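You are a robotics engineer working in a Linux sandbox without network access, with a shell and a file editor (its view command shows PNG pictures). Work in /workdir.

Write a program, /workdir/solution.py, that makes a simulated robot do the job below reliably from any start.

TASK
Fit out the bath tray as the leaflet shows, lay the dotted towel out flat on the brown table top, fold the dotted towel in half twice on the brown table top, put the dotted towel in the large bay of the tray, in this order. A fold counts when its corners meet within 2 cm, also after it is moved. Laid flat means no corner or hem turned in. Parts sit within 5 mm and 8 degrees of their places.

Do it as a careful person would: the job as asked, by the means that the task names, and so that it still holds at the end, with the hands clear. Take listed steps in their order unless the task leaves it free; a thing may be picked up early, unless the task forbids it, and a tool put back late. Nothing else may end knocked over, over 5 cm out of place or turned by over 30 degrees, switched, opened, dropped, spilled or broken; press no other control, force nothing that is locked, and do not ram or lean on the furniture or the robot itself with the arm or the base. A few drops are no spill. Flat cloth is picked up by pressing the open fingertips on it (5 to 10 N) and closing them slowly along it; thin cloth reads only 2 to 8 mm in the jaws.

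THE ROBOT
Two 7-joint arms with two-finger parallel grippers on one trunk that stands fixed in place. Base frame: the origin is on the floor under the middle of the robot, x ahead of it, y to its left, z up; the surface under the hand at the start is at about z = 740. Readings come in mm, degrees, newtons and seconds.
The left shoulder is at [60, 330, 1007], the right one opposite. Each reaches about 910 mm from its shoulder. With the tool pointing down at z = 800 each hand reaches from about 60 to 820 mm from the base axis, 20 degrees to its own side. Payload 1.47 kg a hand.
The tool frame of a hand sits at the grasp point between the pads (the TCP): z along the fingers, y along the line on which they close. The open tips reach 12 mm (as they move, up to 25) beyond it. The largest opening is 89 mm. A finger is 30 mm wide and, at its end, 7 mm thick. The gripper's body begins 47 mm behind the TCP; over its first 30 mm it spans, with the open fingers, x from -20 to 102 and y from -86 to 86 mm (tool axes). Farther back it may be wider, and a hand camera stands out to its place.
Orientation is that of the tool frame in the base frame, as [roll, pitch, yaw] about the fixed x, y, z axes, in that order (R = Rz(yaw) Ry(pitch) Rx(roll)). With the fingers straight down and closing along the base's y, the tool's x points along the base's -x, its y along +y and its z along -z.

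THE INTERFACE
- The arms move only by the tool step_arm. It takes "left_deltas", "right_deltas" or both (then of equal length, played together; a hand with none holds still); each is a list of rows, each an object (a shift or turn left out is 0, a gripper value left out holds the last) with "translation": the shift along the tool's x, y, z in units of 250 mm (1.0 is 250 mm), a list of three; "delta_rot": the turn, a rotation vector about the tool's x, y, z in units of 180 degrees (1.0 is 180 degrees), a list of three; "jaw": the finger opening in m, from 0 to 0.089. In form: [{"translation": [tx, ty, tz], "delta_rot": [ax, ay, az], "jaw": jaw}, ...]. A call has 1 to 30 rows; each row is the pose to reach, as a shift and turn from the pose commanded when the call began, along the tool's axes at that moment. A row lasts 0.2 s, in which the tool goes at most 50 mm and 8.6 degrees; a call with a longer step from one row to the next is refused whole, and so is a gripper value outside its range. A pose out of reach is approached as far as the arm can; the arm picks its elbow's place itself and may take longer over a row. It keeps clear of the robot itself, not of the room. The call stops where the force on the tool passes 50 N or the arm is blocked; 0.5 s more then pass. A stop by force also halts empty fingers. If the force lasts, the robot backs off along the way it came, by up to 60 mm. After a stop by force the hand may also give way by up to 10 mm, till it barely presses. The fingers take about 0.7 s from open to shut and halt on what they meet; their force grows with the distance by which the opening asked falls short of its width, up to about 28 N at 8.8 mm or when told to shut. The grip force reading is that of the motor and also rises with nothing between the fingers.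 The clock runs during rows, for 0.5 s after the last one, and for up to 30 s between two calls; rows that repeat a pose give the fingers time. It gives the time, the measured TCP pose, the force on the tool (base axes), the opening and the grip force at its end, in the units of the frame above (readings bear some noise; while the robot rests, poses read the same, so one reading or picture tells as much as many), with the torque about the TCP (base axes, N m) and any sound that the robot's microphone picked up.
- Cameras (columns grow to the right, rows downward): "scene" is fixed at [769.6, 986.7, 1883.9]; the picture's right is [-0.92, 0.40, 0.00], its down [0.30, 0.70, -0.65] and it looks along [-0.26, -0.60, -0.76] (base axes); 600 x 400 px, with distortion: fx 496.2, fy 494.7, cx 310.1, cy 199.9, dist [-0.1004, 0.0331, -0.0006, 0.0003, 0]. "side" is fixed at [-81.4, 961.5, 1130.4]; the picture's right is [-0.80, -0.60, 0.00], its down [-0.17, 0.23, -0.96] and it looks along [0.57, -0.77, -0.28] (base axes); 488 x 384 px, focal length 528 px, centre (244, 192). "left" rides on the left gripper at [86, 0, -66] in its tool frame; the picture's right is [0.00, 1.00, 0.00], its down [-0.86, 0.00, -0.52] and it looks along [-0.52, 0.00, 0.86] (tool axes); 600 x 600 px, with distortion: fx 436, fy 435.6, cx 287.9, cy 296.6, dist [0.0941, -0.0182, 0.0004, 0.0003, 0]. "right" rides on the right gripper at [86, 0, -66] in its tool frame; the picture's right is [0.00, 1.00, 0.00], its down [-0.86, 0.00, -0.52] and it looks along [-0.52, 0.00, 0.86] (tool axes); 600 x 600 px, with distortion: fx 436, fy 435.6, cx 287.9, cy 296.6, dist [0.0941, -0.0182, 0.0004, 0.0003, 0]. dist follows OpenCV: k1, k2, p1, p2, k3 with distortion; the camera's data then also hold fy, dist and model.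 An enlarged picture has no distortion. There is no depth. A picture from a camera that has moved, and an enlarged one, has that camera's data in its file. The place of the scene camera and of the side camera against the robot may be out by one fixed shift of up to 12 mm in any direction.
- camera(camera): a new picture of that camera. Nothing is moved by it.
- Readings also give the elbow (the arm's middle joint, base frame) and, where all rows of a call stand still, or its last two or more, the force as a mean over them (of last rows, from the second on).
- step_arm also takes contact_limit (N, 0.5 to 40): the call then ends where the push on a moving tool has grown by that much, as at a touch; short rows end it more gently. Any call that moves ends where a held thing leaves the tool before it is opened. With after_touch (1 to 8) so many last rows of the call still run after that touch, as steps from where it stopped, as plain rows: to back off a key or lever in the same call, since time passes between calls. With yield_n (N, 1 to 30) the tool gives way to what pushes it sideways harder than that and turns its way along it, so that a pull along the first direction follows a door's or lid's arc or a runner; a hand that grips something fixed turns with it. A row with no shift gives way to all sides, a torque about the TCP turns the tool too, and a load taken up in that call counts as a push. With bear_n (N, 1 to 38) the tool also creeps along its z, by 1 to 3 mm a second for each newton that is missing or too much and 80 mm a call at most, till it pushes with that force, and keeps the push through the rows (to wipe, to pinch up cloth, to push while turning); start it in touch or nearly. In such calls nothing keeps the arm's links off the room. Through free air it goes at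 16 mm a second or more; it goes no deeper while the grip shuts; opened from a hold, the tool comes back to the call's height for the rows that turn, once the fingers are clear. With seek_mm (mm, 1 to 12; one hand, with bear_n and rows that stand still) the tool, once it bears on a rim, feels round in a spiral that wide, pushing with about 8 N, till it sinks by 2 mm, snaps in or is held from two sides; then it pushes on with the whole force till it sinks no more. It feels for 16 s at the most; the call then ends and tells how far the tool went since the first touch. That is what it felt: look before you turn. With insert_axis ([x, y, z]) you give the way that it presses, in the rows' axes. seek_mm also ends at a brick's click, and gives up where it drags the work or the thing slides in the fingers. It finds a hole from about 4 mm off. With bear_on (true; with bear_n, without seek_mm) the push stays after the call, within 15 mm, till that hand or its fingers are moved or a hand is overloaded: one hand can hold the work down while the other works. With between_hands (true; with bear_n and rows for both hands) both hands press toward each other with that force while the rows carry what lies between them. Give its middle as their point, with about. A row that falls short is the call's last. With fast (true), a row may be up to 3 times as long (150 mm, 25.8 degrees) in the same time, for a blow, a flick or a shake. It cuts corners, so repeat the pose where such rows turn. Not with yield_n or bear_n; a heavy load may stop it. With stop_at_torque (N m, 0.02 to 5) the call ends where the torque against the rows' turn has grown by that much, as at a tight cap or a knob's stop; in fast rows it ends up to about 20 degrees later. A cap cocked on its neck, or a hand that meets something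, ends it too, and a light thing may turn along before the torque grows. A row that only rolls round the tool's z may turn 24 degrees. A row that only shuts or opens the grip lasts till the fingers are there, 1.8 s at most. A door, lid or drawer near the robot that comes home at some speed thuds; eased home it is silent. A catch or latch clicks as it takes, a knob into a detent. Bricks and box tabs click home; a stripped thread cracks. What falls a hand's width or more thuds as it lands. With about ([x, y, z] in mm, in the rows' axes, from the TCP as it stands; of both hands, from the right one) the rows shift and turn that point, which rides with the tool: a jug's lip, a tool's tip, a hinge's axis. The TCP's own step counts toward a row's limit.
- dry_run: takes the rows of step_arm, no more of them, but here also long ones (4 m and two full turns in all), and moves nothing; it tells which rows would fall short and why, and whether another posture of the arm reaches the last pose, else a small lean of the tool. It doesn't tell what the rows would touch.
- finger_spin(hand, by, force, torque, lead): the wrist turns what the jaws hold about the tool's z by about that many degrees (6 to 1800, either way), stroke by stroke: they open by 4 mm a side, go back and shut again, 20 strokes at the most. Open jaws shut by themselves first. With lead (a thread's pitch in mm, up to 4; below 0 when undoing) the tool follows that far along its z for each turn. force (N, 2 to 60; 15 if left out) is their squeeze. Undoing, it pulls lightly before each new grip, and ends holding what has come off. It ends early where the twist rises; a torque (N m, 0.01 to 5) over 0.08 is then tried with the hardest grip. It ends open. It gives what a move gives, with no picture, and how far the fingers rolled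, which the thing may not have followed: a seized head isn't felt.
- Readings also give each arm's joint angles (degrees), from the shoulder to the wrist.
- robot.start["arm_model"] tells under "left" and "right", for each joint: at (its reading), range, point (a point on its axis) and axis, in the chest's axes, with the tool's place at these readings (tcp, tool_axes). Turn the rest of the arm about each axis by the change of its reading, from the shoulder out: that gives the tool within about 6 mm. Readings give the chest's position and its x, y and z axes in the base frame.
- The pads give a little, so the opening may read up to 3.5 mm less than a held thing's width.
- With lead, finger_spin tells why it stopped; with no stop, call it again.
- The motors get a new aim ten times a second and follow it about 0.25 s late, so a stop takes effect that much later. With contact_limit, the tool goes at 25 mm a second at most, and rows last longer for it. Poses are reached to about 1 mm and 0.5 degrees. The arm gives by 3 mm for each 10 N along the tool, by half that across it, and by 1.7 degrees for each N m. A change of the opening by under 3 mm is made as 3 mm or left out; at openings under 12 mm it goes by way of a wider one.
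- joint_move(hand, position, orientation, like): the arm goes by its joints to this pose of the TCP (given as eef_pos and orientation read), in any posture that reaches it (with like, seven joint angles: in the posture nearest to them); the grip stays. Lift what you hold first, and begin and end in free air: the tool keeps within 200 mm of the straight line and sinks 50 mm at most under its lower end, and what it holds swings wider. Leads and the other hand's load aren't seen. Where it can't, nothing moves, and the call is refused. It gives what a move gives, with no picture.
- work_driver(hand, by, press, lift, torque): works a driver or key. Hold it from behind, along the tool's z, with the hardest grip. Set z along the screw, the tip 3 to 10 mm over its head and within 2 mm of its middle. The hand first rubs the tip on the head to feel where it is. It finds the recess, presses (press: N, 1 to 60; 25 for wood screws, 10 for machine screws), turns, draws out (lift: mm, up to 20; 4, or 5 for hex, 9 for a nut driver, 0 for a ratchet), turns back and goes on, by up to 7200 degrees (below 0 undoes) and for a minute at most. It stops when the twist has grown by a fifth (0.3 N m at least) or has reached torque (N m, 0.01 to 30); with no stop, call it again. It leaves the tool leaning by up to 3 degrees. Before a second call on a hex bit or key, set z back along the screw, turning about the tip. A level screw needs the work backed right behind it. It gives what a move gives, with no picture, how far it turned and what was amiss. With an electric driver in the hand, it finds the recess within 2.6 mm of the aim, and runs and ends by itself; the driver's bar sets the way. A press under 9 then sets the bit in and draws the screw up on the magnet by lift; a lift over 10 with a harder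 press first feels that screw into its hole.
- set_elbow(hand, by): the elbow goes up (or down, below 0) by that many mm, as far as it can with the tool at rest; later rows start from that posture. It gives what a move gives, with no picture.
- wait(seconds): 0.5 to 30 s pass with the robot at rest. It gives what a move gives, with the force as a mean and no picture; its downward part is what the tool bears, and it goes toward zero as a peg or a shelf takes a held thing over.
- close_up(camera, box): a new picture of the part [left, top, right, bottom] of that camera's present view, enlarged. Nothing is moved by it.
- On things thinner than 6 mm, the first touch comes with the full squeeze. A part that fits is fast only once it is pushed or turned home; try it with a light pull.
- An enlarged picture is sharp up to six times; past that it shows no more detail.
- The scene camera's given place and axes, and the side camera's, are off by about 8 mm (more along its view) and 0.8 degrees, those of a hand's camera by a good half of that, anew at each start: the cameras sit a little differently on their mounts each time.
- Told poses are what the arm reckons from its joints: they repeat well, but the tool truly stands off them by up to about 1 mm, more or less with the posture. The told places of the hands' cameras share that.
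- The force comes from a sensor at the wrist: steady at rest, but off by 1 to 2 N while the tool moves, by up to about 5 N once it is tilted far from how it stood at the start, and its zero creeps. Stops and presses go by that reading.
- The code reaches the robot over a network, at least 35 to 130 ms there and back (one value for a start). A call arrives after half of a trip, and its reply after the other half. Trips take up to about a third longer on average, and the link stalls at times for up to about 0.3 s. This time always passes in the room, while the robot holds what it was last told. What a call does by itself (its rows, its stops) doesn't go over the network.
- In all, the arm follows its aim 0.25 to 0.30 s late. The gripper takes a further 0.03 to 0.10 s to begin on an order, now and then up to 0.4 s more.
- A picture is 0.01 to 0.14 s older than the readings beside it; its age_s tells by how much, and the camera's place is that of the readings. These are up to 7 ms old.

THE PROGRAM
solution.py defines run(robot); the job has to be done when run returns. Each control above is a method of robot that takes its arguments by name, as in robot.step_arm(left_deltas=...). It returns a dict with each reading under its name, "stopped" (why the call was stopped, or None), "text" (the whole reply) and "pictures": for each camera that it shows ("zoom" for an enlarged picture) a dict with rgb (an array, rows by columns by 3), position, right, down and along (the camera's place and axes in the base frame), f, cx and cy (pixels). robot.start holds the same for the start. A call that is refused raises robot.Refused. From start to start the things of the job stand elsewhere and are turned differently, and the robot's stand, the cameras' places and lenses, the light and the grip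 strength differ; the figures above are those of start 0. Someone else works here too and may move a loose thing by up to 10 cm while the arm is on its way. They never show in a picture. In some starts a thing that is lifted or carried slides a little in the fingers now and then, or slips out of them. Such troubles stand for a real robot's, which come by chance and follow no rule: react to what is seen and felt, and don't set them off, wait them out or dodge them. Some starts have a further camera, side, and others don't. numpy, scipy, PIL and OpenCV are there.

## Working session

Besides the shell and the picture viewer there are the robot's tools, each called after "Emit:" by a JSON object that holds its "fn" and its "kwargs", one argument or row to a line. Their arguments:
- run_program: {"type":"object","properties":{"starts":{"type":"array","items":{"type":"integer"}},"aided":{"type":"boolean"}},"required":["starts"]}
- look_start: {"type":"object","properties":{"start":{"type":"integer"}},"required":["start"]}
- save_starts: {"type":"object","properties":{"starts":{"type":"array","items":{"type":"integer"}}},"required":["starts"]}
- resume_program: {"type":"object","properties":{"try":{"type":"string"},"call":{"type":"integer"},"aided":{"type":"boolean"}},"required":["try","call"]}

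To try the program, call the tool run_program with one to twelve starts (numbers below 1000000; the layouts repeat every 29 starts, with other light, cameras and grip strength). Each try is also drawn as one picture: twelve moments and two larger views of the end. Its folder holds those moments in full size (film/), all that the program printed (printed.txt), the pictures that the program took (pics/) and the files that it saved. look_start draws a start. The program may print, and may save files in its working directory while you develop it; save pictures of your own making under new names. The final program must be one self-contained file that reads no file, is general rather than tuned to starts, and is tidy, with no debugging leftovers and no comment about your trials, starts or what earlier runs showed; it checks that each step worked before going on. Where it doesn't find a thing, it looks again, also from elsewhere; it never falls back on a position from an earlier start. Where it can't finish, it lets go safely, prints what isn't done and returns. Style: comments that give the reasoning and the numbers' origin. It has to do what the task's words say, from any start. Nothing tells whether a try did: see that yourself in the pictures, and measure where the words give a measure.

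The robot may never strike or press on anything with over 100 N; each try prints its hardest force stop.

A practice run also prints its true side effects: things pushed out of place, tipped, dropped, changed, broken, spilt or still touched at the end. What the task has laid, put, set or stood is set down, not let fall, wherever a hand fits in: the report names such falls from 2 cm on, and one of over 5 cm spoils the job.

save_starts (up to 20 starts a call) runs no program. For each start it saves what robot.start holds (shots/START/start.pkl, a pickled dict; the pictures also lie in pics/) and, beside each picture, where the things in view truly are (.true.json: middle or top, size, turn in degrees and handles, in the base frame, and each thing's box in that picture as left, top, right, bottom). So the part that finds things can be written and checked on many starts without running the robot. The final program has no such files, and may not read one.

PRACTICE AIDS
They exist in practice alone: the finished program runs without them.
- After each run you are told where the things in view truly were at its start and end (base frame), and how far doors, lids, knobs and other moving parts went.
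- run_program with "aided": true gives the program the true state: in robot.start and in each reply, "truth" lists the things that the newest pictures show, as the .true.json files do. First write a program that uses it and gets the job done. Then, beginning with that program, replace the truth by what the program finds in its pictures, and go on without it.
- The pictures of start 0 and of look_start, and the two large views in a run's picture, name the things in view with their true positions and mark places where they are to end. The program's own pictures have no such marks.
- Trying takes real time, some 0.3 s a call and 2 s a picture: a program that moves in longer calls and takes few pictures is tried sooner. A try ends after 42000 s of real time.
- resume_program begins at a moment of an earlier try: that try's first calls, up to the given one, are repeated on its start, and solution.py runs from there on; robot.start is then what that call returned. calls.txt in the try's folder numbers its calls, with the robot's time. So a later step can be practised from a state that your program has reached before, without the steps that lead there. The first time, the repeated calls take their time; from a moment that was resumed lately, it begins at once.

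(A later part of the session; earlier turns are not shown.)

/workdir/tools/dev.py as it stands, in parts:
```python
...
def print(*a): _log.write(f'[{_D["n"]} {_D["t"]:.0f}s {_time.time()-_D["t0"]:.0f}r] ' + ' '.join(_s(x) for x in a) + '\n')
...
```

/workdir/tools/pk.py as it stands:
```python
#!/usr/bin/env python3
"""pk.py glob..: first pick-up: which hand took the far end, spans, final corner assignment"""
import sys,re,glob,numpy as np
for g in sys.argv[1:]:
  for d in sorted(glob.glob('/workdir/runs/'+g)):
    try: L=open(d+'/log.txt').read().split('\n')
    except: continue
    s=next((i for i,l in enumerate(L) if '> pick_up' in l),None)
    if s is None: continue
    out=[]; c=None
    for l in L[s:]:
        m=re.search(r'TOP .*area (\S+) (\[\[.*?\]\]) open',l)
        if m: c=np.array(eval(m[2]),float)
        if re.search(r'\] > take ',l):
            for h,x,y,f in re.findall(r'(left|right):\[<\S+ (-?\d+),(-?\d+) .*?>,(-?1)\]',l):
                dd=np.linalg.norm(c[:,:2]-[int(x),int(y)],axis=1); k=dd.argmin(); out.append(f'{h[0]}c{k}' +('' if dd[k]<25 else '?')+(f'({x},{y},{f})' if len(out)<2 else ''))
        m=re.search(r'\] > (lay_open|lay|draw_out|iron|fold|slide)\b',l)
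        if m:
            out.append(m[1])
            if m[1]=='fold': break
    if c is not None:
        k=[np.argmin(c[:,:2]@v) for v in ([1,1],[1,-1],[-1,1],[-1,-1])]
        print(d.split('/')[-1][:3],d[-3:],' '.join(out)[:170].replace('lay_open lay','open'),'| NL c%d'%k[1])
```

```bash
cd /workdir; cat src/e_cell.py
```

```text
# ---------------------------------------------------------------------------------------------
# What stands where, and how to move and look among it
# ---------------------------------------------------------------------------------------------

PARTS = (SOAP, DISH, GREEN, ORANGE, PLAIN, STAND)   # easiest first: each one found is masked out
SHOULDERS = grid([135], [*range(-330, -200, 30), *range(210, 331, 30)], range(950, 1071, 30))
PLATE = grid(range(30, 151, 10), range(-330, 331, 10), [TABLE])  # on which the arms stand

# Camera places and forward leans from which the hands see the table, well above the leaflet.
LOOKOUTS = {'left': [((520, 330, 1220), 20), ((420, 480, 1180), 20), ((740, 420, 1200), 26),
                     ((700, 160, 1200), 26)],
            'right': [((520, -330, 1220), 20), ((720, -200, 1200), 32)]}
MORE_LOOKOUTS = {'left': [((560, 560, 1150), 20), ((430, 120, 1150), 20), ((760, 300, 1120), 42)],
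                 'right': [((500, -60, 1150), 20), ((620, -440, 1150), 26)]}


def camera_pose(hand, eye, heading, lean):
    """The pose that puts the hand's camera at `eye`."""
    pose = np.array([*eye, heading, *lean], float)
    return in_range(hand, shifted(pose, -tool_axes(pose) @ LENS))


def hand_blocks(opening):
    """Blocks round the fingertips, fingers, knuckles, body, camera and wrist (tool axes)."""
    tip, half = tip_length(opening), opening / 2
    return np.array([[(-15, -half - 12, tip - 40), (15, half + 12, tip)],
                     [(-18, -half - 24, tip - 55), (18, half + 24, tip - 40)],
                     [(-18, -half - 42, -110), (18, half + 42, tip - 55)],
                     [(-25, -55, -110), (40, 55, -47)],
                     [(40, -27, -110), (108, 27, -47)],
                     [(-48, -48, -300), (60, 48, -110)]])


def hand_parts(pose, opening):
    """Points all over each of those blocks."""
    return [pose[:3] + grid(*np.linspace(low, high, 6).T) @ tool_axes(pose).T
            for low, high in hand_blocks(opening)]


def clearance(pose, opening, points, floor=True):
    """The least gap between the hand and these points, or between its body and the table."""
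    axes, blocks = tool_axes(pose), hand_blocks(opening)
    local = (points - pose[:3]) @ axes
    outside = np.maximum(blocks[:, :1] - local, local - blocks[:, 1:])
    lowest = pose[2] + (blocks[1:] * axes[2]).min(1).sum(1).min()
    return min(norm(np.maximum(outside, 0)).min(initial=500), lowest - TABLE * floor)


def arms_meet(poses, margin=0):
    """Seen from above, a wrist has to stay 130 from the other forearm, and the hands 8 apart."""
    wrists = {hand: (pose[:3] - 247 * tool_axes(pose)[:, 2])[:2] for hand, pose in poses.items()}
    arms = min(norm(np.linspace(wrists[hand], shoulder(hand)[:2]) - wrists[OTHER[hand]]).min()
               for hand in SIDE)
    hands = clearance(poses['left'], 30, np.vstack(hand_parts(poses['right'], 30)), floor=False)
    return min(arms - 130, hands - 8) < margin


class Cell(Arms):
    """The robot with its picture of the table."""

    def __init__(self, robot):
        super().__init__(robot)
        self.cameras = {hand: Camera() for hand in SIDE}
        self.things = {}                    # by shape, as last seen
        self.loads = {}                     # by hand: the part it holds, in the tool's axes
        self.lost = {}                      # by shape: where a missing part last was
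        self.leaflet = self.walls = np.empty((0, 3))
        self.heap = np.empty((0, 3))        # points over the crumpled towel
        self.table_edge = None

    # Moving ------------------------------------------------------------------------------------

    def obstacles(self, *but):
        skins = [thing.skin for shape, thing in self.things.items() if shape not in but]
        return np.vstack([SHOULDERS, self.leaflet, self.walls, *skins])

    def hand_parts(self, hand):
        return hand_parts(self.pose(hand), self.opening(hand))

    def load_at(self, hand, pose):
        load, axes = self.loads[hand], tool_axes(pose)
        return Thing(load.shape, pose[:3] + axes @ load.centre, axes @ load.axes)

    def routes(self, hand, start, goal):
        """Ways from one pose to another: straight, then ever higher and farther round.

        With a load, round is better than over: what slips from low down mostly stays standing.
        """
        yield [goal]
        detours = ((0, 0), (-100, 0), (-50, 120), (-200, 0), (-50, 250), (80, 120), (100, 0))
        dislike = 5 if hand in self.loads else 0.5
        ways = sorted(itertools.product(detours, (0, 20, 45, 90, 150)),
                      key=lambda way: norm(way[0]) + dislike * way[1])
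        for (ahead, aside), rise in ways:
            height = max(start[2], goal[2]) + rise
            first, last = lifted_to(start, height), lifted_to(goal, height)
            middle = (first[:3] + last[:3]) / 2 + [ahead, SIDE[hand] * aside, 0]
            detour = [np.array([*middle, *end[3:]]) for end in (first, last)] if ahead else []
            yield [shifted((start + goal) / 2, [ahead, SIDE[hand] * aside, rise]), goal]
            yield [first, *detour, last, goal]
            if detour:
                yield [*detour, goal]

    def travel(self, hand, goal, opening=None):
        """Go through free air, by the first route that keeps the hand and its load clear."""
        self.mind_elbow(hand)
        points = np.vstack([self.obstacles(), *self.hand_parts(OTHER[hand])])
        tree, heap = cKDTree(points), cKDTree(self.heap)
        widest = max(self.opening(hand), opening or 0)

        def gap(pose):
            if not 2 < spare_reach(hand, pose) < 518 or abs(wrist_roll(hand, pose)) > 175:
                return -50.0
            # If need be, the towel may be brushed.
            gaps = [clearance(pose, widest, points), clearance(pose, widest, self.heap) + 2]
            if hand in self.loads:
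                load = self.load_at(hand, pose)
                gaps += [tree.query(load.skin)[0].min(), heap.query(load.skin)[0].min() + 2,
                         load.skin[:, 2].min() - TABLE,
                         load.centre[0] - self.table_edge]      # never over the floor
            return min(gaps)

        start = self.pose(hand)
        ends = [(end[:3], max(gap(end) - 2, 1)) for end in (start, goal)]

        def room(pose):
            """The share of the wanted gap; that is 16, but less close to a cramped end."""
            return gap(pose) / min(16, *(had + norm(pose[:3] - end) / 10 for end, had in ends))

        best = (0, None)
        for route in self.routes(hand, start, goal):
            poses = [pose for a, b in zip([start, *route], route)
                     for pose in np.linspace(a, b, int(abs(b - a).max() / 20) + 2)[1:]]
            shares = list(itertools.takewhile(lambda share: share > best[0], map(room, poses)))
            if len(shares) == len(poses):
                best = (min(shares), route)
            if best[0] >= 1:
                break
        if best[1] is None:
            raise Trouble(f'there is no clear way for the {hand} hand')
        self.move({hand: best[1]}, opening=opening)

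    def park(self, hand):
        """Wait out on the arm's own side, out of the other hand's way and sight."""
        tray = self.things[TRAY].centre[1]
        place = at_height((380, tray - 140) if hand == 'right' else
                          (min(self.table_edge + 60, 380), max(tray + 890, 540)), 1020)
        if norm(place - self.place(hand)) > 20:
            roll = np.clip(wrist_roll(hand, self.pose(hand)), -120, 120)
            heading = angle_of(place - shoulder(hand)) + SIDE[hand] * (180 + roll)
            self.travel(hand, np.array([*place, heading, 0, 0]), OPEN)
            if abs(self.readings[hand + '_joint angles'][2]) > 25:      # the upper arm is twisted
                with contextlib.suppress(Trouble):
                    self.by_joints(hand, self.pose(hand))

    # Looking -----------------------------------------------------------------------------------

    def look(self, hand):
        camera = self.cameras[hand]
        picture = self.call('camera', camera=hand)['pictures'][hand]
        view = View(picture, camera, self.place(hand), self.axes(hand), self.opening(hand))
        if camera.table_tones is None:
            # The upper half of the first view is mostly table, and what lies on it is paler.
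            pixels = tones(blur(view.rgb[:300], 2)).reshape(-1, 3)
            camera.table_tones = np.median(pixels[pixels[:, 2] < np.quantile(pixels[:, 2], 0.7)], 0)
        return view

    def look_from(self, hand, eye, lean):
        self.travel(hand, camera_pose(hand, eye, 180, (lean, 0)), OPEN)
        return self.look(hand)

    def scan(self, hand, lookouts):
        self.park(OTHER[hand])
        return [self.look_from(hand, *lookout) for lookout in lookouts[hand]]

    def look_at(self, hand, point, distance, heading, slant=31):
        """View a point from about this heading, `slant` degrees off the vertical."""
        points = np.vstack([self.obstacles(), self.heap, *self.hand_parts(OTHER[hand])])
        changes = grid(np.arange(-180, 180, 15), (0, -15, 15, -30), (0, 60, 120))
        for spin, tip, farther in sorted(changes, key=lambda change: abs(change) @ [1, 2, 0.5]):
            ahead = toward(heading + spin)
            way = toward(slant + tip)
            eye = point - (distance + farther) * np.array([*ahead * way[1], -way[0]])
            pose = camera_pose(hand, eye, heading + spin, ahead * (slant + tip - 31))
            if (reachable(hand, pose) and clearance(pose, OPEN, points) > 20
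                    and not arms_meet({hand: pose, OTHER[hand]: self.pose(OTHER[hand])}, 90)):
                self.travel(hand, pose, OPEN)
                return self.look(hand)
        raise Trouble(f'the {hand} hand cannot get a view of {np.round(point)}')

    def covers(self, shape):
        """What may hide part of this shape from a camera above, or be taken for it."""
        known = self.things.get(shape)
        top = known.skin[:, 2].max() if known else TABLE
        others = [thing.skin for thing in self.things.values() if thing.shape not in (shape, TRAY)]
        others += [self.things[TRAY].world(wall) for wall in TRAY_WALLS]
        loads = [self.load_at(hand, self.pose(hand)).skin for hand in self.loads]
        pictured = [] if known else [self.leaflet]
        return [skin for skin in others if skin[:, 2].max() > top + 3] + loads + pictured

    def recheck(self, view, shape):
        """Update a thing from this view, as it may have been moved; tells if it was found.

        The tray's many parallel edges also match a little way off, so its place is kept while
        it still fits there.
        """
        known, covers = self.things[shape], self.covers(shape)
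        if shape is TRAY:
            thing = confirm(view, known, 2, covers, STILL, 0.3)
            if is_sure(thing, 1.3):
                return True
        else:
            thing = confirm(view, known, 15, covers)
        if not is_sure(thing, 1.6):
            guess, step = known, 2.5 if shape is TRAY else 1.3
            for radius in (130, 40):
                guess = search(view, guess, radius, min(known.period / 2, 45), step, covers)
            guess = confirm(view, guess, 8, covers)
            thing = best_of([thing, guess]) if is_sure(guess) else thing
        if not is_sure(thing, 0.4 if norm(thing.centre - known.centre) < 4 else 1):
            return False
        for part in list(self.things.values()):
            if shape is TRAY and part.sunk:
                self.things[part.shape] = part.riding(known, thing)
        self.things[shape] = thing
        return True

    def view_tray(self, heading=165):
        """A fresh picture of the narrow bays from end to end, which also updates the tray."""
        self.park('left')
        for distance in (290, 420):
            view = self.look_at('right', self.things[TRAY].world([10, 75, 35]), distance, heading)
            if self.recheck(view, TRAY):
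                return view
        raise Trouble('the tray is no longer where it was')

    def matches(self, views, shape, rests):
        """Likely places of a missing part anywhere on the table, the best first."""
        guesses = [Thing.on_table(shape, (self.table_edge + 330, 100), rest) for rest in rests]
        found = [seek(view, guess, np.array([330, 680]), self.covers(shape))
                 for view, guess in itertools.product(views, guesses)]
        return sorted((each for each in found if is_sure(each, 0.7)), key=lambda each: -each.score)

    def examine(self, shape, place):
        """Look for a missing part near this place; tells if it was found.

        One picture fits several ways of resting, but only the true one fits from all sides.
        """
        hand = 'left' if place[1] > 0 else 'right'
        self.park(OTHER[hand])
        views = self.circle_over(hand, at_height(place, TABLE + 20), 310)
        covers = self.covers(shape)
        in_tray = (abs(self.things[TRAY].local(place)) < TRAY.size / 2)[:2].all()
        on_towel = norm((self.heap - place)[:, :2]).min(initial=99) < 30
        lifts = (0, 6, 14, 24) if on_towel else (0, 6) if in_tray else [0]
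        found = []
        for view, rest, lift in itertools.product(views[::2], shape.rests, lifts):
            thing = seek(view, Thing.on_table(shape, place, rest).moved(lift * UP), 120, covers)
            if is_sure(thing, 0.6):
                thing.score = np.mean([confirm(each, thing, 2, covers, STILL).score
                                       for each in views])
                found.append(thing)
        if is_sure(best_of(found), 0.9):
            self.things[shape] = best_of(found)
        return shape in self.things

    def find(self, shape):
        """Look for a missing part where it last was, then all over the table."""
        def places():
            if shape in self.lost:
                yield self.lost.pop(shape)
            for lookouts in (LOOKOUTS, MORE_LOOKOUTS):
                views = self.scan('right', lookouts) + self.scan('left', lookouts)
                found = self.matches(views, shape, shape.rests)
                for _ in range(3):
                    yield from (each.centre for each in found[:1])
                    found = [each for each in found if norm(each.centre - found[0].centre) > 90]

        for place in places():
            with contextlib.suppress(Trouble):
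                if self.examine(shape, place):
                    return
        raise Trouble(f'the {shape.name} was not found')

    def calibrate(self, views, shapes):
        """Find how the camera truly sits on the hand: things stay put while the hand turns.

        Each view is first matched by itself, and at several heights: at a wrong scale, the two
        edges of a wall get mixed up.
        """
        sightings = []
        for view, shape in itertools.product(views, shapes):
            known, covers = self.things[shape], self.covers(shape)
            if Sighting(view, known, 1).share_in_sight > 0.45:
                thing = best_of(confirm(view, known.moved(rise * UP), 35, covers, FLOATING, 0.45)
                                for rise in ((-14, -7, 0, 7, 14) if shape is TRAY else [0]))
                if is_sure(thing):
                    sightings.append(Sighting(view, thing, 1.2, covers))

        def fitted(chosen):
            camera, things = views[0].camera, {shape: self.things[shape] for shape in shapes}
            camera.mount = np.zeros(6)
            for slack in (10, 2, 0.7, 0.7):
                things = dict(zip(shapes, adjust(chosen, things.values(), RESTING, camera, slack)))
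                pairs = [(each.view, things[each.thing.shape]) for each in sightings]
                if slack < 1:
                    chosen = [Sighting(*pair, 1.2, self.covers(pair[1].shape)) for pair in pairs]
            return sum(search(*pair, 1, 0).score for pair in pairs), camera.mount, things

        # Among few matches a wrong one leads the fit astray, so each is also left out in turn.
        fits = [fitted([each for each in sightings if each is not left_out])
                for left_out in [None, *sightings * (2 < len(sightings) < 7)] if sightings]
        if fits:
            _, views[0].camera.mount, things = max(fits, key=lambda fit: fit[0])
            self.things.update(things)

    def circle_over(self, hand, point, distance):
        """Views of one point from headings that lie far apart."""
        bearing = angle_of(point - shoulder(hand))
        return [self.look_at(hand, point, distance, bearing + SIDE[hand] * (180 + roll))
                for roll in (-140, -70, 10)]

    def straighten(self):
        """Go up to the first lookouts by the joints: elbows up, and the last joints mid-range."""
        self.glide({hand: lifted_to(self.pose(hand), 1100) for hand in SIDE}, opening=OPEN)
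        for hand in sorted(SIDE, key=lambda hand: SIDE[hand] * self.place(hand)[1]):
            eye, lean = LOOKOUTS[hand][0]
            self.by_joints(hand, camera_pose(hand, eye, 180, (lean, 0)))

    def survey(self):
        """Find the tray, the table's edge, the leaflet and the parts, and calibrate the cameras."""
        self.straighten()
        views = {hand: [self.look_from(hand, *lookout) for lookout in LOOKOUTS[hand]]
                 for hand in ('right', 'left')}
        self.find_tray(views['right'])
        tray = self.things[TRAY]
        every = views['left'] + views['right']
        self.note_room(every)
        for shape in PARTS:
            part = best_of(self.matches(views['left'], shape, [UPRIGHT]))
            if is_sure(part):
                self.things[shape] = part

        parts = [shape for shape in PARTS if shape in self.things]
        if parts:
            handy = min((self.things[shape].centre for shape in parts),
                        key=lambda centre: norm(centre[:2] - (480, 330)))
            self.calibrate(views['left'] + self.circle_over('left', handy, 290), parts)
        self.park('left')
        close = self.circle_over('right', tray.world([0, 80, 21]), 215)
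        self.calibrate(views['right'] + close, [TRAY])
        if len(self.heap):      # the lookouts have the towel only at the edges of their pictures
            with contextlib.suppress(Trouble):
                point = at_height(self.heap.mean(0) - [100, 0, 0], TABLE)
                every.append(self.look_at('right', point, 500, 180, 10))
        self.note_room(every)
        for shape in PARTS:
            if shape not in self.things:
                with contextlib.suppress(Trouble):
                    self.find(shape)

    def note_room(self, views):
        """The room's walls may stand just behind the 690 deep table and close right of the tray."""
        tray = self.things[TRAY]
        self.table_edge = find_table_edge(views, tray)
        back, side, heights = self.table_edge + 700, tray.centre[1] - 370, range(740, 1400, 40)
        self.walls = np.vstack([grid([back], np.arange(side, 800, 40), heights),
                                grid(np.arange(100, back, 40), [side], heights)])
        self.find_leaflet(views)
        self.note_heap(views)

    def find_tray(self, views):
        more = (self.look_from('right', *lookout) for lookout in MORE_LOOKOUTS['right'])
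        for view in itertools.chain(views, more):
            tray = search(view, Thing.on_table(TRAY, view.eye, UPRIGHT), 240, 180, 3)
            self.things[TRAY] = confirm(view, tray, 12)
            if is_sure(confirm(view, tray, 12, freedom=FLOATING)):
                return
        raise Trouble('the tray was not found')

    def find_leaflet(self, views):
        """Its edge scores about 2, but half of that while the cameras still disagree by 20 mm."""
        low, high = np.array([self.table_edge, -600]), np.array([self.table_edge + 690, 600])
        more = ([self.look_from(hand, *lookout) for lookout in MORE_LOOKOUTS[hand]]
                for hand in SIDE)
        for extra, least in zip(itertools.chain([[]], more), (1.2, 1.2, 0.6)):
            views += extra
            leaflet = find_leaflet(views, low, high, [self.things[TRAY].skin], least)
            if leaflet is not None:
                self.leaflet = leaflet
                return
        raise Trouble('the leaflet was not found')

    def note_heap(self, views):
        """Mark where the crumpled towel lies: it rises to some 70 mm in its middle."""
        votes = 0
        for view in views:
            plan = Plan(view, (self.table_edge, -600), (1000, 600), TABLE + 15, 1.5, [self.leaflet])
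            votes = votes + plan.seen * (dotted_ground(plan) - 0.45)
        count, labels, stats, _ = cv2.connectedComponentsWithStats((votes > 0).astype(np.uint8))
        if count > 1:
            towel = labels == 1 + stats[1:, cv2.CC_STAT_AREA].argmax()
            towel = cv2.morphologyEx(towel.astype(np.uint8), cv2.MORPH_CLOSE, disc(14))
            depth = cv2.distanceTransform(cv2.dilate(towel, disc(3)), cv2.DIST_L2, 3)[::7, ::7]
            heights = TABLE + np.minimum(10 + 1.5 * plan.step * depth, 70)
            self.heap = at_height(plan.xy[::7, ::7], heights)[depth > 0]
```

```bash
cd /workdir; python3 tools/pk.py '059_start457' | cut -c1-220 | head -30; grep -n "pick_up\|TOP" runs/059_start457/log.txt | head -8 | cut -c1-420; python3 - <<'E'
import re,glob
import numpy as np
print(open('/workdir/tools/dev.py').read()[:6000])
E
```

```text
059 457 slide rc3(451,-167,1) lc1? lay_open rc2 rc3? lc1 lay_open rc3 lay_open rc0 lay_open lc2 lay_open lc3 lc2 rc1? lay_open lc3 rc0? lay_open rc1? lc3? lay_open lc2? rc1 iron  | NL c3
385:[188 383s 563r] > pick_up
389:[191 389s 569r] TOP view45 area 0.227 [[629,-132,741],[741,-152,752],[527,-165,761],[445,-146,742]] open 0.22 top 801.0  frame [[441,-371],[437,-157],[730,-155],[677,-42]] sides [361,266,213,125] blunt [172,12,5,17] tips [<C- 447,-147 a-9 s0.67 f1.0>,<pt 739,-157 a159 s0.27 f1.0>,<pt 697,-68 a-155 s0.20 f1.0>,<pt 528,-83 a-41 s0.17 f1.0>]
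398:[197 408s 639r] > pick_up
402:[200 416s 647r] TOP view46 area 0.251 [[584,-50,741],[690,-41,745],[564,-160,760],[451,-166,744]] open 0.25 top 798.0  frame [[446,-186],[565,57],[695,-494],[593,39]] sides [397,33,271,543] blunt [19,10,327,2] tips [<C- 654,-142 a166 s0.75 f0.8>,<pt 690,-41 a141 s0.22 f1.0>,<pt 580,56 a-93 s0.20 f1.0>,<pt 451,-167 a18 s0.17 f1.0>]
439:[223 472s 936r] TOP view49 area 0.481 [[493,339,744],[674,375,741],[496,142,744],[693,-7,747]] open 0.48 top 772.0  frame [[669,23],[493,341],[733,-38],[683,433]] sides [89,211,363,474] blunt [3,2,37,30] tips [<C+ 495,341 a-19 s1.00 f1.0>,<C- 496,142 a13 s1.00 f1.0>,<C- 686,-9 a80 s0.63 f0.8>,<pt 731,3 a140 s0.19 f1.0>]
472:[243 524s 1175r] TOP view51 area 0.402 [[581,180,764],[675,372,741],[712,-19,755],[473,22,748]] open 0.4 top 766.0  frame [[456,48],[510,359],[728,-36],[746,391]] sides [285,238,315,427] blunt [2,161,17,19] tips [<C+ 676,374 a-53 s0.93 f1.0>,<C+ 717,-22 a130 s0.91 f1.0>,<pt 739,372 a-118 s0.25 f1.0>,<pt 458,48 a3 s0.22 f1.0>]
476:[245 525s 1177r] TOP view52 area 0.399 [[581,180,764],[675,372,741],[712,-19,755],[473,22,748]] open 0.4 top 766.0  frame [[455,49],[510,359],[727,-35],[745,392]] sides [284,237,315,427] blunt [3,160,16,19] tips [<C+ 676,374 a-53 s0.93 f1.0>,<C+ 716,-21 a129 s0.78 f1.0>,<pt 736,374 a-115 s0.25 f1.0>,<pt 459,56 a-14 s0.18 f1.0>]
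516:[270 579s 1405r] TOP view55 area 0.340 [[497,280,745],[694,429,745],[638,224,741],[719,-15,751]] open 0.35 top 780.0  frame [[697,-2],[494,276],[686,319],[671,438]] sides [321,240,345,120] blunt [4,6,10,31] tips [<C+ 498,281 a-6 s1.00 f1.0>,<pt 710,-32 a89 s0.29 f1.0>,<pt 724,-5 a176 s0.05 f1.0>]

# ---- development logging (never part of the final file)
import os as _os, sys as _sys, time as _time, pickle as _pickle, traceback as _tb
START = int(_os.getcwd().split('start')[-1].split('_')[0]) if 'start' in _os.getcwd() else 0
_log = open('log.txt', 'w', buffering=1); _D = dict(n=0, truth=None, t0=_time.time(), t=0, views=0, cell=None)
np.set_printoptions(precision=1, suppress=True, linewidth=250)
_NAMES = {'bottle stand': STAND, 'blue soap dish': DISH, 'yuzu soap': SOAP, 'small body wash bottle': GREEN, 'small conditioner bottle': PLAIN, 'small shampoo bottle': ORANGE, 'cypress bath tray': TRAY}
def _s(a):
    if isinstance(a, Thing): return f'<{a.shape.name} {_s(a.centre)} y{a.yaw:.1f} t{np.degrees(np.arccos(np.clip(a.axes[2,2],-1,1))):.1f} s{a.score:.2f}>'
    if isinstance(a, (Solid, Bottle)): return a.name
    if isinstance(a, Tip): return f'<{"pt" if a.hems is None else "C" + "-+"[int(np.linalg.det(a.hems) > 0)]} {a.place[0]:.0f},{a.place[1]:.0f} a{angle_of(a.inward):.0f} s{a.score:.2f} f{a.free:.1f}>'
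    if isinstance(a, Pinch): return f'{a.hand}:[{_s(a.tip)},{a.facing:.0f}] {a.opening:.0f}'
    if isinstance(a, Scoop): return f'{a.hand}:S[{_s(a.tip)},{a.facing:.0f}] l{a.lean} b{a.bite:.0f}'
    if isinstance(a, View): return f'view{a.number}'
    if isinstance(a, np.ndarray): return f'array{a.shape}' if a.size > 24 else _s(a.tolist())
    if isinstance(a, (list, tuple)): return '[' + ','.join(_s(x) for x in a) + ']'
    if isinstance(a, dict): return '{' + ','.join(f'{_s(k)}:{_s(v)}' for k, v in a.items()) + '}'
    if isinstance(a, (float, np.floating)): return f'{a:.1f}'
    return str(a)[:300] if not isinstance(a, str) else a
def print(*a): _log.write(f'[{_D["n"]} {_D["t"]:.0f}s {_time.time()-_D["t0"]:.0f}r] ' + ' '.join(_s(x) for x in a) + '\n')
def true(name):
    for t in _D['truth'] or ():
        if t['name'] == name or _NAMES.get(t['name']) is name: return t
def _tr(shape):
    t = true(shape)
    return f"true{_s(t['centre'])} y{t['yaw']+90} t{t['tilt']}" if t else ''
def _wrap(owner, name, after=None, quiet=False):
    f = getattr(owner, name)
    def g(self, *a, **k):
        if not quiet: print('>', name, *a, *([k] if k else []))
        r = f(self, *a, **k)
        if after: after(self, r, *a, **k)
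        return r
    setattr(owner, name, g)
def _called(self, r, control, **k):
    _D['n'] += 1; _D['t'] = r.get('time_s', _D['t']); _D['cell'] = self
    if r.get('truth'): _D['truth'] = r['truth']
    if _time.time() - _D['t0'] > globals().get('LIMIT', 900): raise RuntimeError('dev time limit')
    if control != 'camera':
        hs = [h for h in SIDE if h + '_deltas' in k or k.get('hand') == h]
        print('  .', control[:5], *[f"{h[0]}{len(k.get(h+'_deltas',[]))} {_s(self.pose(h))} F{_s(self.force(h))} w{self.opening(h)} g{self.readings[h+'_finger_force']:.0f} q{[round(v) for v in self.readings[h+'_joint angles']]}".replace(', ', ',') for h in hs])
        for h in getattr(self, 'loads', ()):
            t = true(self.loads[h].shape)
            if t: print('  . load off', (np.array(t['centre']) - self.load_at(h, self.pose(h)).centre) @ self.axes(h), 'tilt', t['tilt'])
    if r.get('stopped'): print('  . stopped:', r['stopped'][:90])
    if 'seek_mm' in k: print('  seek:', r['text'][-260:].replace(chr(10), ' '))
def _looked(self, v, hand):
    v.number = _D['views']; _D['views'] += 1
    _os.makedirs('views', exist_ok=True)
    pic = dict(v.picture); pic['rgb'] = cv2.imencode('.png', pic['rgb'])[1]
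    _pickle.dump(dict(pic=pic, hand=hand, pos=self.place(hand), rot=self.axes(hand), w=self.opening(hand), mount=v.camera.mount, tones=v.camera.table_tones, truth=_D['truth'], n=_D['n'],
                      things={k.name: (t.centre, t.axes) for k, t in self.things.items()}, loads={h: (t.shape.name, t.centre, t.axes) for h, t in self.loads.items()}), open(f'views/{v.number}.pkl', 'wb'))
    print('  look', hand, v)
def save_state(cell):
    _pickle.dump(dict(cams={h: (c.mount, c.table_tones) for h, c in cell.cameras.items()}, things={k.name: (t.centre, t.axes) for k, t in cell.things.items()}, leaflet=cell.leaflet, heap=cell.heap, edge=cell.table_edge), open('state.pkl', 'wb'))
def load_state(cell, f):
    s = _pickle.load(open(f, 'rb')); by = {k.name: k for k in _NAMES.values()}
    for h, (m, t) in s['cams'].items(): cell.cameras[h].mount, cell.cameras[h].table_tones = m, t
    cell.things = {by[n]: Thing(by[n], *v) for n, v in s['things'].items()}; cell.leaflet, cell.heap, cell.table_edge = s['leaflet'], s['heap'], s['edge']
_wrap(Arms, 'call', _called, True); _wrap(Cell, 'look', _looked, True)
_wrap(Cell, 'recheck', lambda s, r, v, k: print('  recheck', r, s.things[k], _tr(k)), True)
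_wrap(Cell, 'matches', lambda s, r, v, k, rests: print('  matches', k, r[:4], _tr(k)), True)
_wrap(Cell, 'examine', lambda s, r, k, p: print('  examined', k, s.things.get(k), _tr(k)))
_wrap(Cell, 'survey', lambda s, r: (save_state(s), print('surveyed', {h: c.mount for h, c in s.cameras.items()}, 'edge', s.table_edge, 'leaflet', s.leaflet[[0, 29], :2], *[f'\n      {_s(t)} {_tr(k)}' for k, t in s.things.items()])))
for _n in ('pick', 'set_down', 'insert', 'plan_tipping', 'recover'): _wrap(Fitter, _n)
_wrap(Fitter, 'lower', lambda s, r, *a: print('  lowered to', r), True)
_wrap(Fitter, 'fit_out', lambda s, r: (save_state(s.cell), print('FITTED')), True)
_wrap(Fitter, 'is_seated', lambda s, r, step: print('SEATED' if r else 'NOT SEATED', s.seat(*step), _tr(step[0])), True)
_confirm = confirm
def confirm(view, guess, radius, covers=(), freedom=RESTING, least=0.6):
    t = _confirm(view, guess, radius, covers, freedom, least)
    if freedom is not RESTING or least in (0.1, 0.4): print('  confirm', view, t, 'shift', t.centre - guess.centre, _tr(t.shape))
    return t
def _tw():
    t = true('dotted towel'); return f"{_s(np.array(t['own_corners']).astype(int))} open {t['lies_open']} top {t.get('top_z')} " + str({k: v for k, v in t.items() if k not in ('name', 'centre', 'corners', 'own
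```

```bash
cd /workdir; grep -n -B6 -A2 "Trying" runs/059_start437/log.txt | cut -c1-260 | head -70
```

```text
570-[305 631s 1418r]   . step_ l12 [235.9,538.9,788.9,224.8,31.7,-31.8] F[-0.3,-0.7,-0.7] w44.5 g0 q[-42,6,-34,152,46,62,-69] r12 [235.9,127.5,788.8,-44.8,31.8,31.7] F[-1.3,-0.3,0.9] w44.1 g0 q[78,29,12,144,52,-44,-104]
571-[306 632s 1419r]   . step_ l5 [226.4,550.0,887.5,225.0,31.5,-32.0] F[-0.1,-0.8,-0.8] w44.5 g0 q[-45,-14,-35,149,30,72,-50] r5 [225.6,117.9,888.4,-44.7,31.7,31.7] F[-1.1,-0.5,1.1] w44.1 g0 q[83,10,11,142,82,-34,-133]
572-[307 632s 1420r]   look right view62
573-[307 632s 1420r] PEEK let [[245,534,741],[252,537,741],[230,137,750],[230,127,741]] {}
574-[307 632s 1420r] > fold_again
575-[308 636s 1423r]   . step_ r17 [356.9,-314.6,998.6,-113.4,4.7,4.7] F[0.1,0.7,0.3] w88.9 g0 q[113,-69,-56,129,126,-95,-175]
576:[308 636s 1423r] Trying again: the right hand fell short.
577-[308 636s 1423r] > recover
578-[309 638s 1424r]   . step_ l7 [255.7,640.8,1020.1,230.1,0.0,-0.0] F[0.8,-0.2,-0.5] w88.5 g0 q[-48,-22,-9,129,-3,72,-5]
--
598-[321 663s 1459r]   . step_ r12 [209.7,168.0,781.4,-179.8,-0.0,0.0] F[0.3,0.3,0.1] w0.0 g22 q[31,34,45,115,-34,44,97]
599-[322 664s 1460r]   . step_ r2 [209.9,168.0,856.4,-180.3,0.1,0.1] F[-0.2,0.6,0.2] w0.0 g23 q[26,26,52,113,-26,53,92]
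600-[323 670s 1464r]   . step_ r28 [226.3,104.5,845.1,0.1,-0.1,34.9] F[0.4,0.3,-0.1] w88.9 g0 q[-25,40,78,144,-90,13,-52]
601-[324 670s 1465r]   look right view64
602-[324 670s 1465r]   side [167.8,129.7] [0.0,1.5] [[253,533,741],[259,537,741],[164,140,746],[176,133,721]]
603-[325 673s 1467r]   . step_ r14 [171.1,151.7,783.4,-0.1,0.1,35.3] F[0.6,0.4,-0.1] w88.9 g0 q[-2,50,67,135,-117,22,-24]
604:[325 673s 1467r] Trying again: the right hand fell short.
605-[325 673s 1467r] > recover
606-[326 674s 1468r]   . step_ r1 [171.0,151.5,783.6,-0.1,0.1,35.2] F[0.6,0.4,-0.1] w88.9 g0 q[-2,50,67,135,-117,22,-24]
--
622-[337 697s 1486r]   askew 10.3 [0.3,-1.0] 6.3 -3.4
623-[337 697s 1486r] > take_by_faces [<pt 162,133 a45 s1.00 f1.0>] [right:S[<pt 171,133 a90 s1.00 f1.0>,-1] l35 b10] 743.8
624-[338 706s 1492r]   . step_ r30 [227.3,110.2,845.0,-0.2,-0.1,35.0] F[0.6,0.6,-0.1] w88.9 g0 q[155,-46,-100,143,-92,19,-52]
625-[339 706s 1493r]   look right view66
626-[339 706s 1493r]   side [167.8,130.0] [0.0,-3.2] [[253,533,741],[259,537,741],[164,140,746],[176,133,721]]
627-[340 709s 1496r]   . step_ r14 [170.8,152.0,783.5,-0.2,-0.1,34.9] F[0.5,0.4,-0.1] w88.9 g0 q[176,-55,-111,136,-116,26,-28]
628:[340 709s 1496r] Trying again: the right hand fell short.
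629-[340 709s 1496r] > recover
630-[341 710s 1496r]   . step_ r1 [171.3,152.1,783.4,-0.2,-0.1,34.9] F[0.5,0.4,-0.1] w88.9 g0 q[176,-55,-111,136,-116,26,-28]
--
911-[519 1088s 2519r]   . step_ r12 [208.8,177.5,781.5,-179.9,0.1,0.1] F[0.1,0.4,0.1] w0.0 g19 q[48,29,27,114,-20,41,87]
912-[520 1089s 2519r]   . step_ r2 [210.3,177.6,855.6,-180.5,-0.0,-0.2] F[0.5,0.0,0.1] w0.0 g19 q[46,22,30,112,-14,51,84]
913-[521 1095s 2523r]   . step_ r30 [225.6,114.0,845.5,0.5,-0.2,34.9] F[0.7,0.4,-0.1] w88.9 g0 q[-11,19,65,149,-48,-6,-82]
914-[522 1095s 2524r]   look right view93
915-[522 1095s 2524r]   side [167.8,138.7] [0.0,1.1] [[264,545,744],[254,545,741],[175,137,738],[175,156,736]]
916-[523 1098s 2526r]   . step_ r14 [170.7,161.7,783.2,-0.0,-0.1,35.0] F[0.6,0.4,0.1] w88.9 g0 q[54,23,14,146,-22,-21,-90]
917:[523 1098s 2526r] Trying again: the right hand fell short.
918-[523 1098s 2526r] > recover
919-[524 1099s 2526r]   . step_ r1 [170.8,161.5,783.4,-0.0,-0.1,35.0] F[0.5,0.4,0.0] w88.9 g0 q[55,23,14,146,-22,-21,-90]
--
935-[535 1123s 2543r]   askew 12.6 [9.3,0.0] 8.6 -0.9
936-[535 1123s 2543r] > take_by_faces [<pt 165,142 a45 s1.00 f1.0>] [right:S[<pt 171,142 a90 s1.00 f1.0>,-1] l35 b10] 743.8
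937-[536 1132s 2548r]   . step_ r30 [225.8,117.4,843.6,0.1,0.2,34.7] F[0.3,0.2,0.0] w88.9 g0 q[155,-58,-97,142,-97,31,-53]
938-[537 1132s 2549r]   look right view95
939-[537 1132s 2549r]   side [167.8,138.6] [0.0,-3.0] [[264,545,744],[254,545,741],[175,137,738],[175,156,736]]
940-[538 1134s 2550r]   . step_ r13 [171.3,160.8,782.2,-0.3,-0.2,34.9] F[0.4,0.2,0.1] w88.9 g0 q[174,-64,-107,135,-115,34,-33]
941:[538 1134s 2550r] Trying again: the right hand fell short.
942-[538 1134s 2550r] > recover
943-[539 1135s 2551r]   . step_ r1 [171.2,160.6,782.5,-0.3,-0.2,34.9] F[0.5,0.3,0.1] w88.9 g0 q[174,-64,-107,135,-115,34,-33]
--
959-[550 1159s 2567r]   askew 12.8 [9.5,0.0] 8.8 -1.1
960-[550 1159s 2567r] > take_by_faces [<pt 165,142 a45 s1.00 f1.0>] [right:S[<pt 171,142 a90 s1.00 f1.0>,-1] l35 b10] 743.8
961-[551 1168s 2572r]   . step_ r30 [225.2,118.5,845.6,-0.0,-0.4,35.0] F[0.5,0.3,-0.1] w88.9 g0 q[155,-58,-97,142,-96,30,-53]
962-[552 1168s 2573r]   look right view97
963-[552 1168s 2573r]   side [167.8,138.5] [0.0,-3.1] [[264,545,744],[254,545,741],[175,137,738],[175,156,736]]
964-[553 1170s 2575r]   . step_ r13 [171.6,159.8,783.0,-0.1,0.1,35.2] F[0.6,0.1,0.2] w88.9 g0 q[173,-64,-107,136,-116,34,-33]
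965:[553 1170s 2575r] Trying again: the right hand fell short.
966-[553 1170s 2575r] > recover
967-[554 1171s 2575r]   . step_ r1 [171.5,159.7,783.3,-0.1,0.1,35.2] F[0.6,0.1,0.1] w88.9 g0 q[173,-64,-107,136,-116,34,-33]
```

```bash
cd /workdir; cat tools/room.py; python3 tools/room.py 059_start437 059_start445 059_start451 | cut -c1-200; sed -i 's/^PLATE = grid(range(30, 151, 10)/PLATE = grid(range(35, 166, 10)/' src/e_cell.py; python3 tools/room.py 059_start437 059_start445 059_start451 | cut -c1-200
```

```text
exec(open('/workdir/tools/vload.py').read())
def cell_of(run):
    s=pickle.load(open(f'/workdir/runs/{run}/state.pkl','rb')); by={k.name:k for k in NAMES.values()}
    class R: start={}
    cell=Cell(R()); cell.things={by[n]:Thing(by[n],*v) for n,v in s['things'].items()}; cell.leaflet,cell.heap,cell.table_edge=s['leaflet'],np.empty((0,3)),s['edge']
    return cell
if __name__=='__main__':
  for run in sys.argv[1:]:
    cell=cell_of(run); f=Folder(cell); e=cell.table_edge; print(run,'edge',round(e),'corner',f.corner.round(),'trayside',round(f.tray_side()),'leaflet',cell.leaflet[[0,29],:2].round().tolist())
    for y in f.tray_side()+np.arange(60,360,20):
        right,left=map(Tip,grid([e+INSET],(y,y+LONG)),INWARDS); o=[]
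        for each in [('right', right, NEAR_GRIPS[0], -1), ('left', left, NEAR_GRIPS[1], -1),('right', right, SIDE_GRIP, -1, 2)]:
            g=f.grasp_for(*each); o.append((g.lean, round(max(spare_reach(g.hand,p) for p in g.way))) if g.lean else (0,int(f.can_pinch(g))))
        print(round(y),o,round(crease_pinch(np.array([e-30,y])).strain,1))
059_start437 edge 196 corner [540. 113.] trayside -107 leaflet [[630.0, -110.0], [608.0, 314.0]]
-47 [(0, 1), (0, 0), (0, 1)] 0.0
-27 [(0, 1), (0, 0), (0, 1)] 0.0
-7 [(0, 1), (0, 0), (0, 1)] 0.0
13 [(0, 1), (0, 1), (35, 465)] 0.0
33 [(0, 1), (0, 1), (35, 446)] 0.0
53 [(0, 1), (0, 1), (35, 428)] 0.0
73 [(0, 1), (0, 1), (35, 409)] 0.0
93 [(0, 1), (35, 485), (35, 390)] 0.0
113 [(0, 1), (35, 465), (35, 371)] 0.0
133 [(0, 1), (35, 445), (35, 352)] 0.0
153 [(0, 1), (35, 425), (35, 333)] 0.0
173 [(0, 1), (35, 405), (35, 313)] 0.0
193 [(0, 1), (35, 385), (0, 0)] 0.0
213 [(0, 1), (35, 365), (0, 0)] 0.0
233 [(0, 1), (35, 345), (0, 0)] 0.0
059_start445 edge 246 corner [572.  83.] trayside -257 leaflet [[626.0, -347.0], [604.0, 77.0]]
-197 [(0, 1), (0, 1), (0, 1)] 0.0
-177 [(0, 1), (0, 1), (0, 1)] 0.0
-157 [(0, 1), (0, 1), (0, 1)] 0.0
-137 [(0, 1), (0, 1), (0, 1)] 0.0
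-117 [(35, 484), (0, 1), (0, 1)] 0.0
-97 [(35, 465), (0, 1), (0, 1)] 0.0
-77 [(35, 445), (0, 1), (0, 1)] 0.0
-57 [(35, 426), (0, 1), (0, 1)] 0.0
-37 [(35, 406), (0, 1), (35, 481)] 0.0
-17 [(35, 387), (0, 1), (35, 465)] 0.0
3 [(35, 367), (0, 1), (45, 475)] 0.0
23 [(35, 347), (0, 1), (45, 459)] 0.0
43 [(35, 327), (0, 1), (45, 442)] 0.0
63 [(35, 308), (45, 479), (45, 425)] 0.0
83 [(35, 288), (45, 460), (45, 408)] 0.0
059_start451 edge 245 corner [565.  83.] trayside -157 leaflet [[644.0, -320.0], [578.0, 98.0]]
-97 [(35, 466), (0, 1), (0, 1)] 0.0
-77 [(35, 446), (0, 1), (0, 1)] 0.0
-57 [(35, 426), (0, 1), (0, 1)] 0.0
-37 [(35, 407), (0, 1), (35, 482)] 0.0
-17 [(35, 387), (0, 1), (35, 466)] 0.0
3 [(35, 367), (0, 1), (45, 476)] 0.0
23 [(35, 348), (0, 1), (45, 460)] 0.0
43 [(35, 328), (0, 1), (45, 443)] 0.0
63 [(35, 308), (45, 480), (45, 426)] 0.0
83 [(35, 288), (45, 460), (45, 408)] 0.0
103 [(35, 268), (45, 441), (45, 391)] 0.0
123 [(35, 249), (45, 421), (45, 373)] 0.0
143 [(0, 1), (45, 402), (45, 355)] 0.0
163 [(0, 1), (45, 382), (45, 336)] 0.0
183 [(0, 1), (45, 362), (45, 318)] 0.0
059_start437 edge 196 corner [540. 113.] trayside -107 leaflet [[630.0, -110.0], [608.0, 314.0]]
-47 [(0, 1), (0, 0), (0, 1)] 0.0
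-27 [(0, 1), (0, 0), (0, 1)] 0.0
-7 [(0, 1), (0, 0), (0, 1)] 0.0
13 [(0, 1), (0, 1), (0, 1)] 0.0
33 [(0, 1), (0, 1), (0, 1)] 0.0
53 [(0, 1), (0, 1), (0, 1)] 0.0
73 [(0, 1), (0, 1), (0, 1)] 0.0
93 [(0, 1), (35, 485), (0, 1)] 0.0
113 [(0, 1), (35, 465), (0, 1)] 0.0
133 [(0, 1), (35, 445), (0, 1)] 0.0
153 [(0, 1), (35, 425), (0, 1)] 0.0
173 [(0, 1), (35, 405), (0, 1)] 0.0
193 [(0, 1), (35, 385), (0, 0)] 0.0
213 [(0, 1), (35, 365), (0, 0)] 0.0
233 [(0, 1), (35, 345), (0, 0)] 0.0
059_start445 edge 246 corner [572.  83.] trayside -257 leaflet [[626.0, -347.0], [604.0, 77.0]]
-197 [(0, 1), (0, 1), (0, 1)] 0.0
-177 [(0, 1), (0, 1), (0, 1)] 0.0
-157 [(0, 1), (0, 1), (0, 1)] 0.0
-137 [(0, 1), (0, 1), (0, 1)] 0.0
-117 [(25, 473), (0, 1), (0, 1)] 0.0
-97 [(25, 454), (0, 1), (0, 1)] 0.0
-77 [(25, 436), (0, 1), (0, 1)] 0.0
-57 [(25, 417), (0, 1), (0, 1)] 0.0
-37 [(25, 398), (0, 1), (35, 481)] 0.0
-17 [(25, 379), (0, 1), (35, 465)] 0.0
3 [(25, 360), (0, 1), (45, 475)] 0.0
23 [(25, 340), (0, 1), (45, 459)] 0.0
43 [(25, 321), (0, 1), (45, 442)] 0.0
63 [(25, 302), (45, 479), (45, 425)] 0.0
83 [(25, 282), (45, 460), (45, 408)] 0.0
059_start451 edge 245 corner [565.  83.] trayside -157 leaflet [[644.0, -320.0], [578.0, 98.0]]
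-97 [(25, 455), (0, 1), (0, 1)] 0.0
-77 [(25, 436), (0, 1), (0, 1)] 0.0
-57 [(25, 418), (0, 1), (0, 1)] 0.0
-37 [(25, 399), (0, 1), (35, 482)] 0.0
-17 [(25, 380), (0, 1), (35, 466)] 0.0
3 [(25, 360), (0, 1), (45, 476)] 0.0
23 [(25, 341), (0, 1), (45, 460)] 0.0
43 [(25, 322), (0, 1), (45, 443)] 0.0
63 [(25, 302), (45, 480), (45, 426)] 0.0
83 [(25, 283), (45, 460), (45, 408)] 0.0
103 [(25, 263), (45, 441), (45, 391)] 0.0
123 [(25, 243), (45, 421), (45, 373)] 0.0
143 [(0, 1), (45, 402), (45, 355)] 0.0
163 [(0, 1), (45, 382), (45, 336)] 0.0
183 [(0, 1), (45, 362), (45, 318)] 0.0
```

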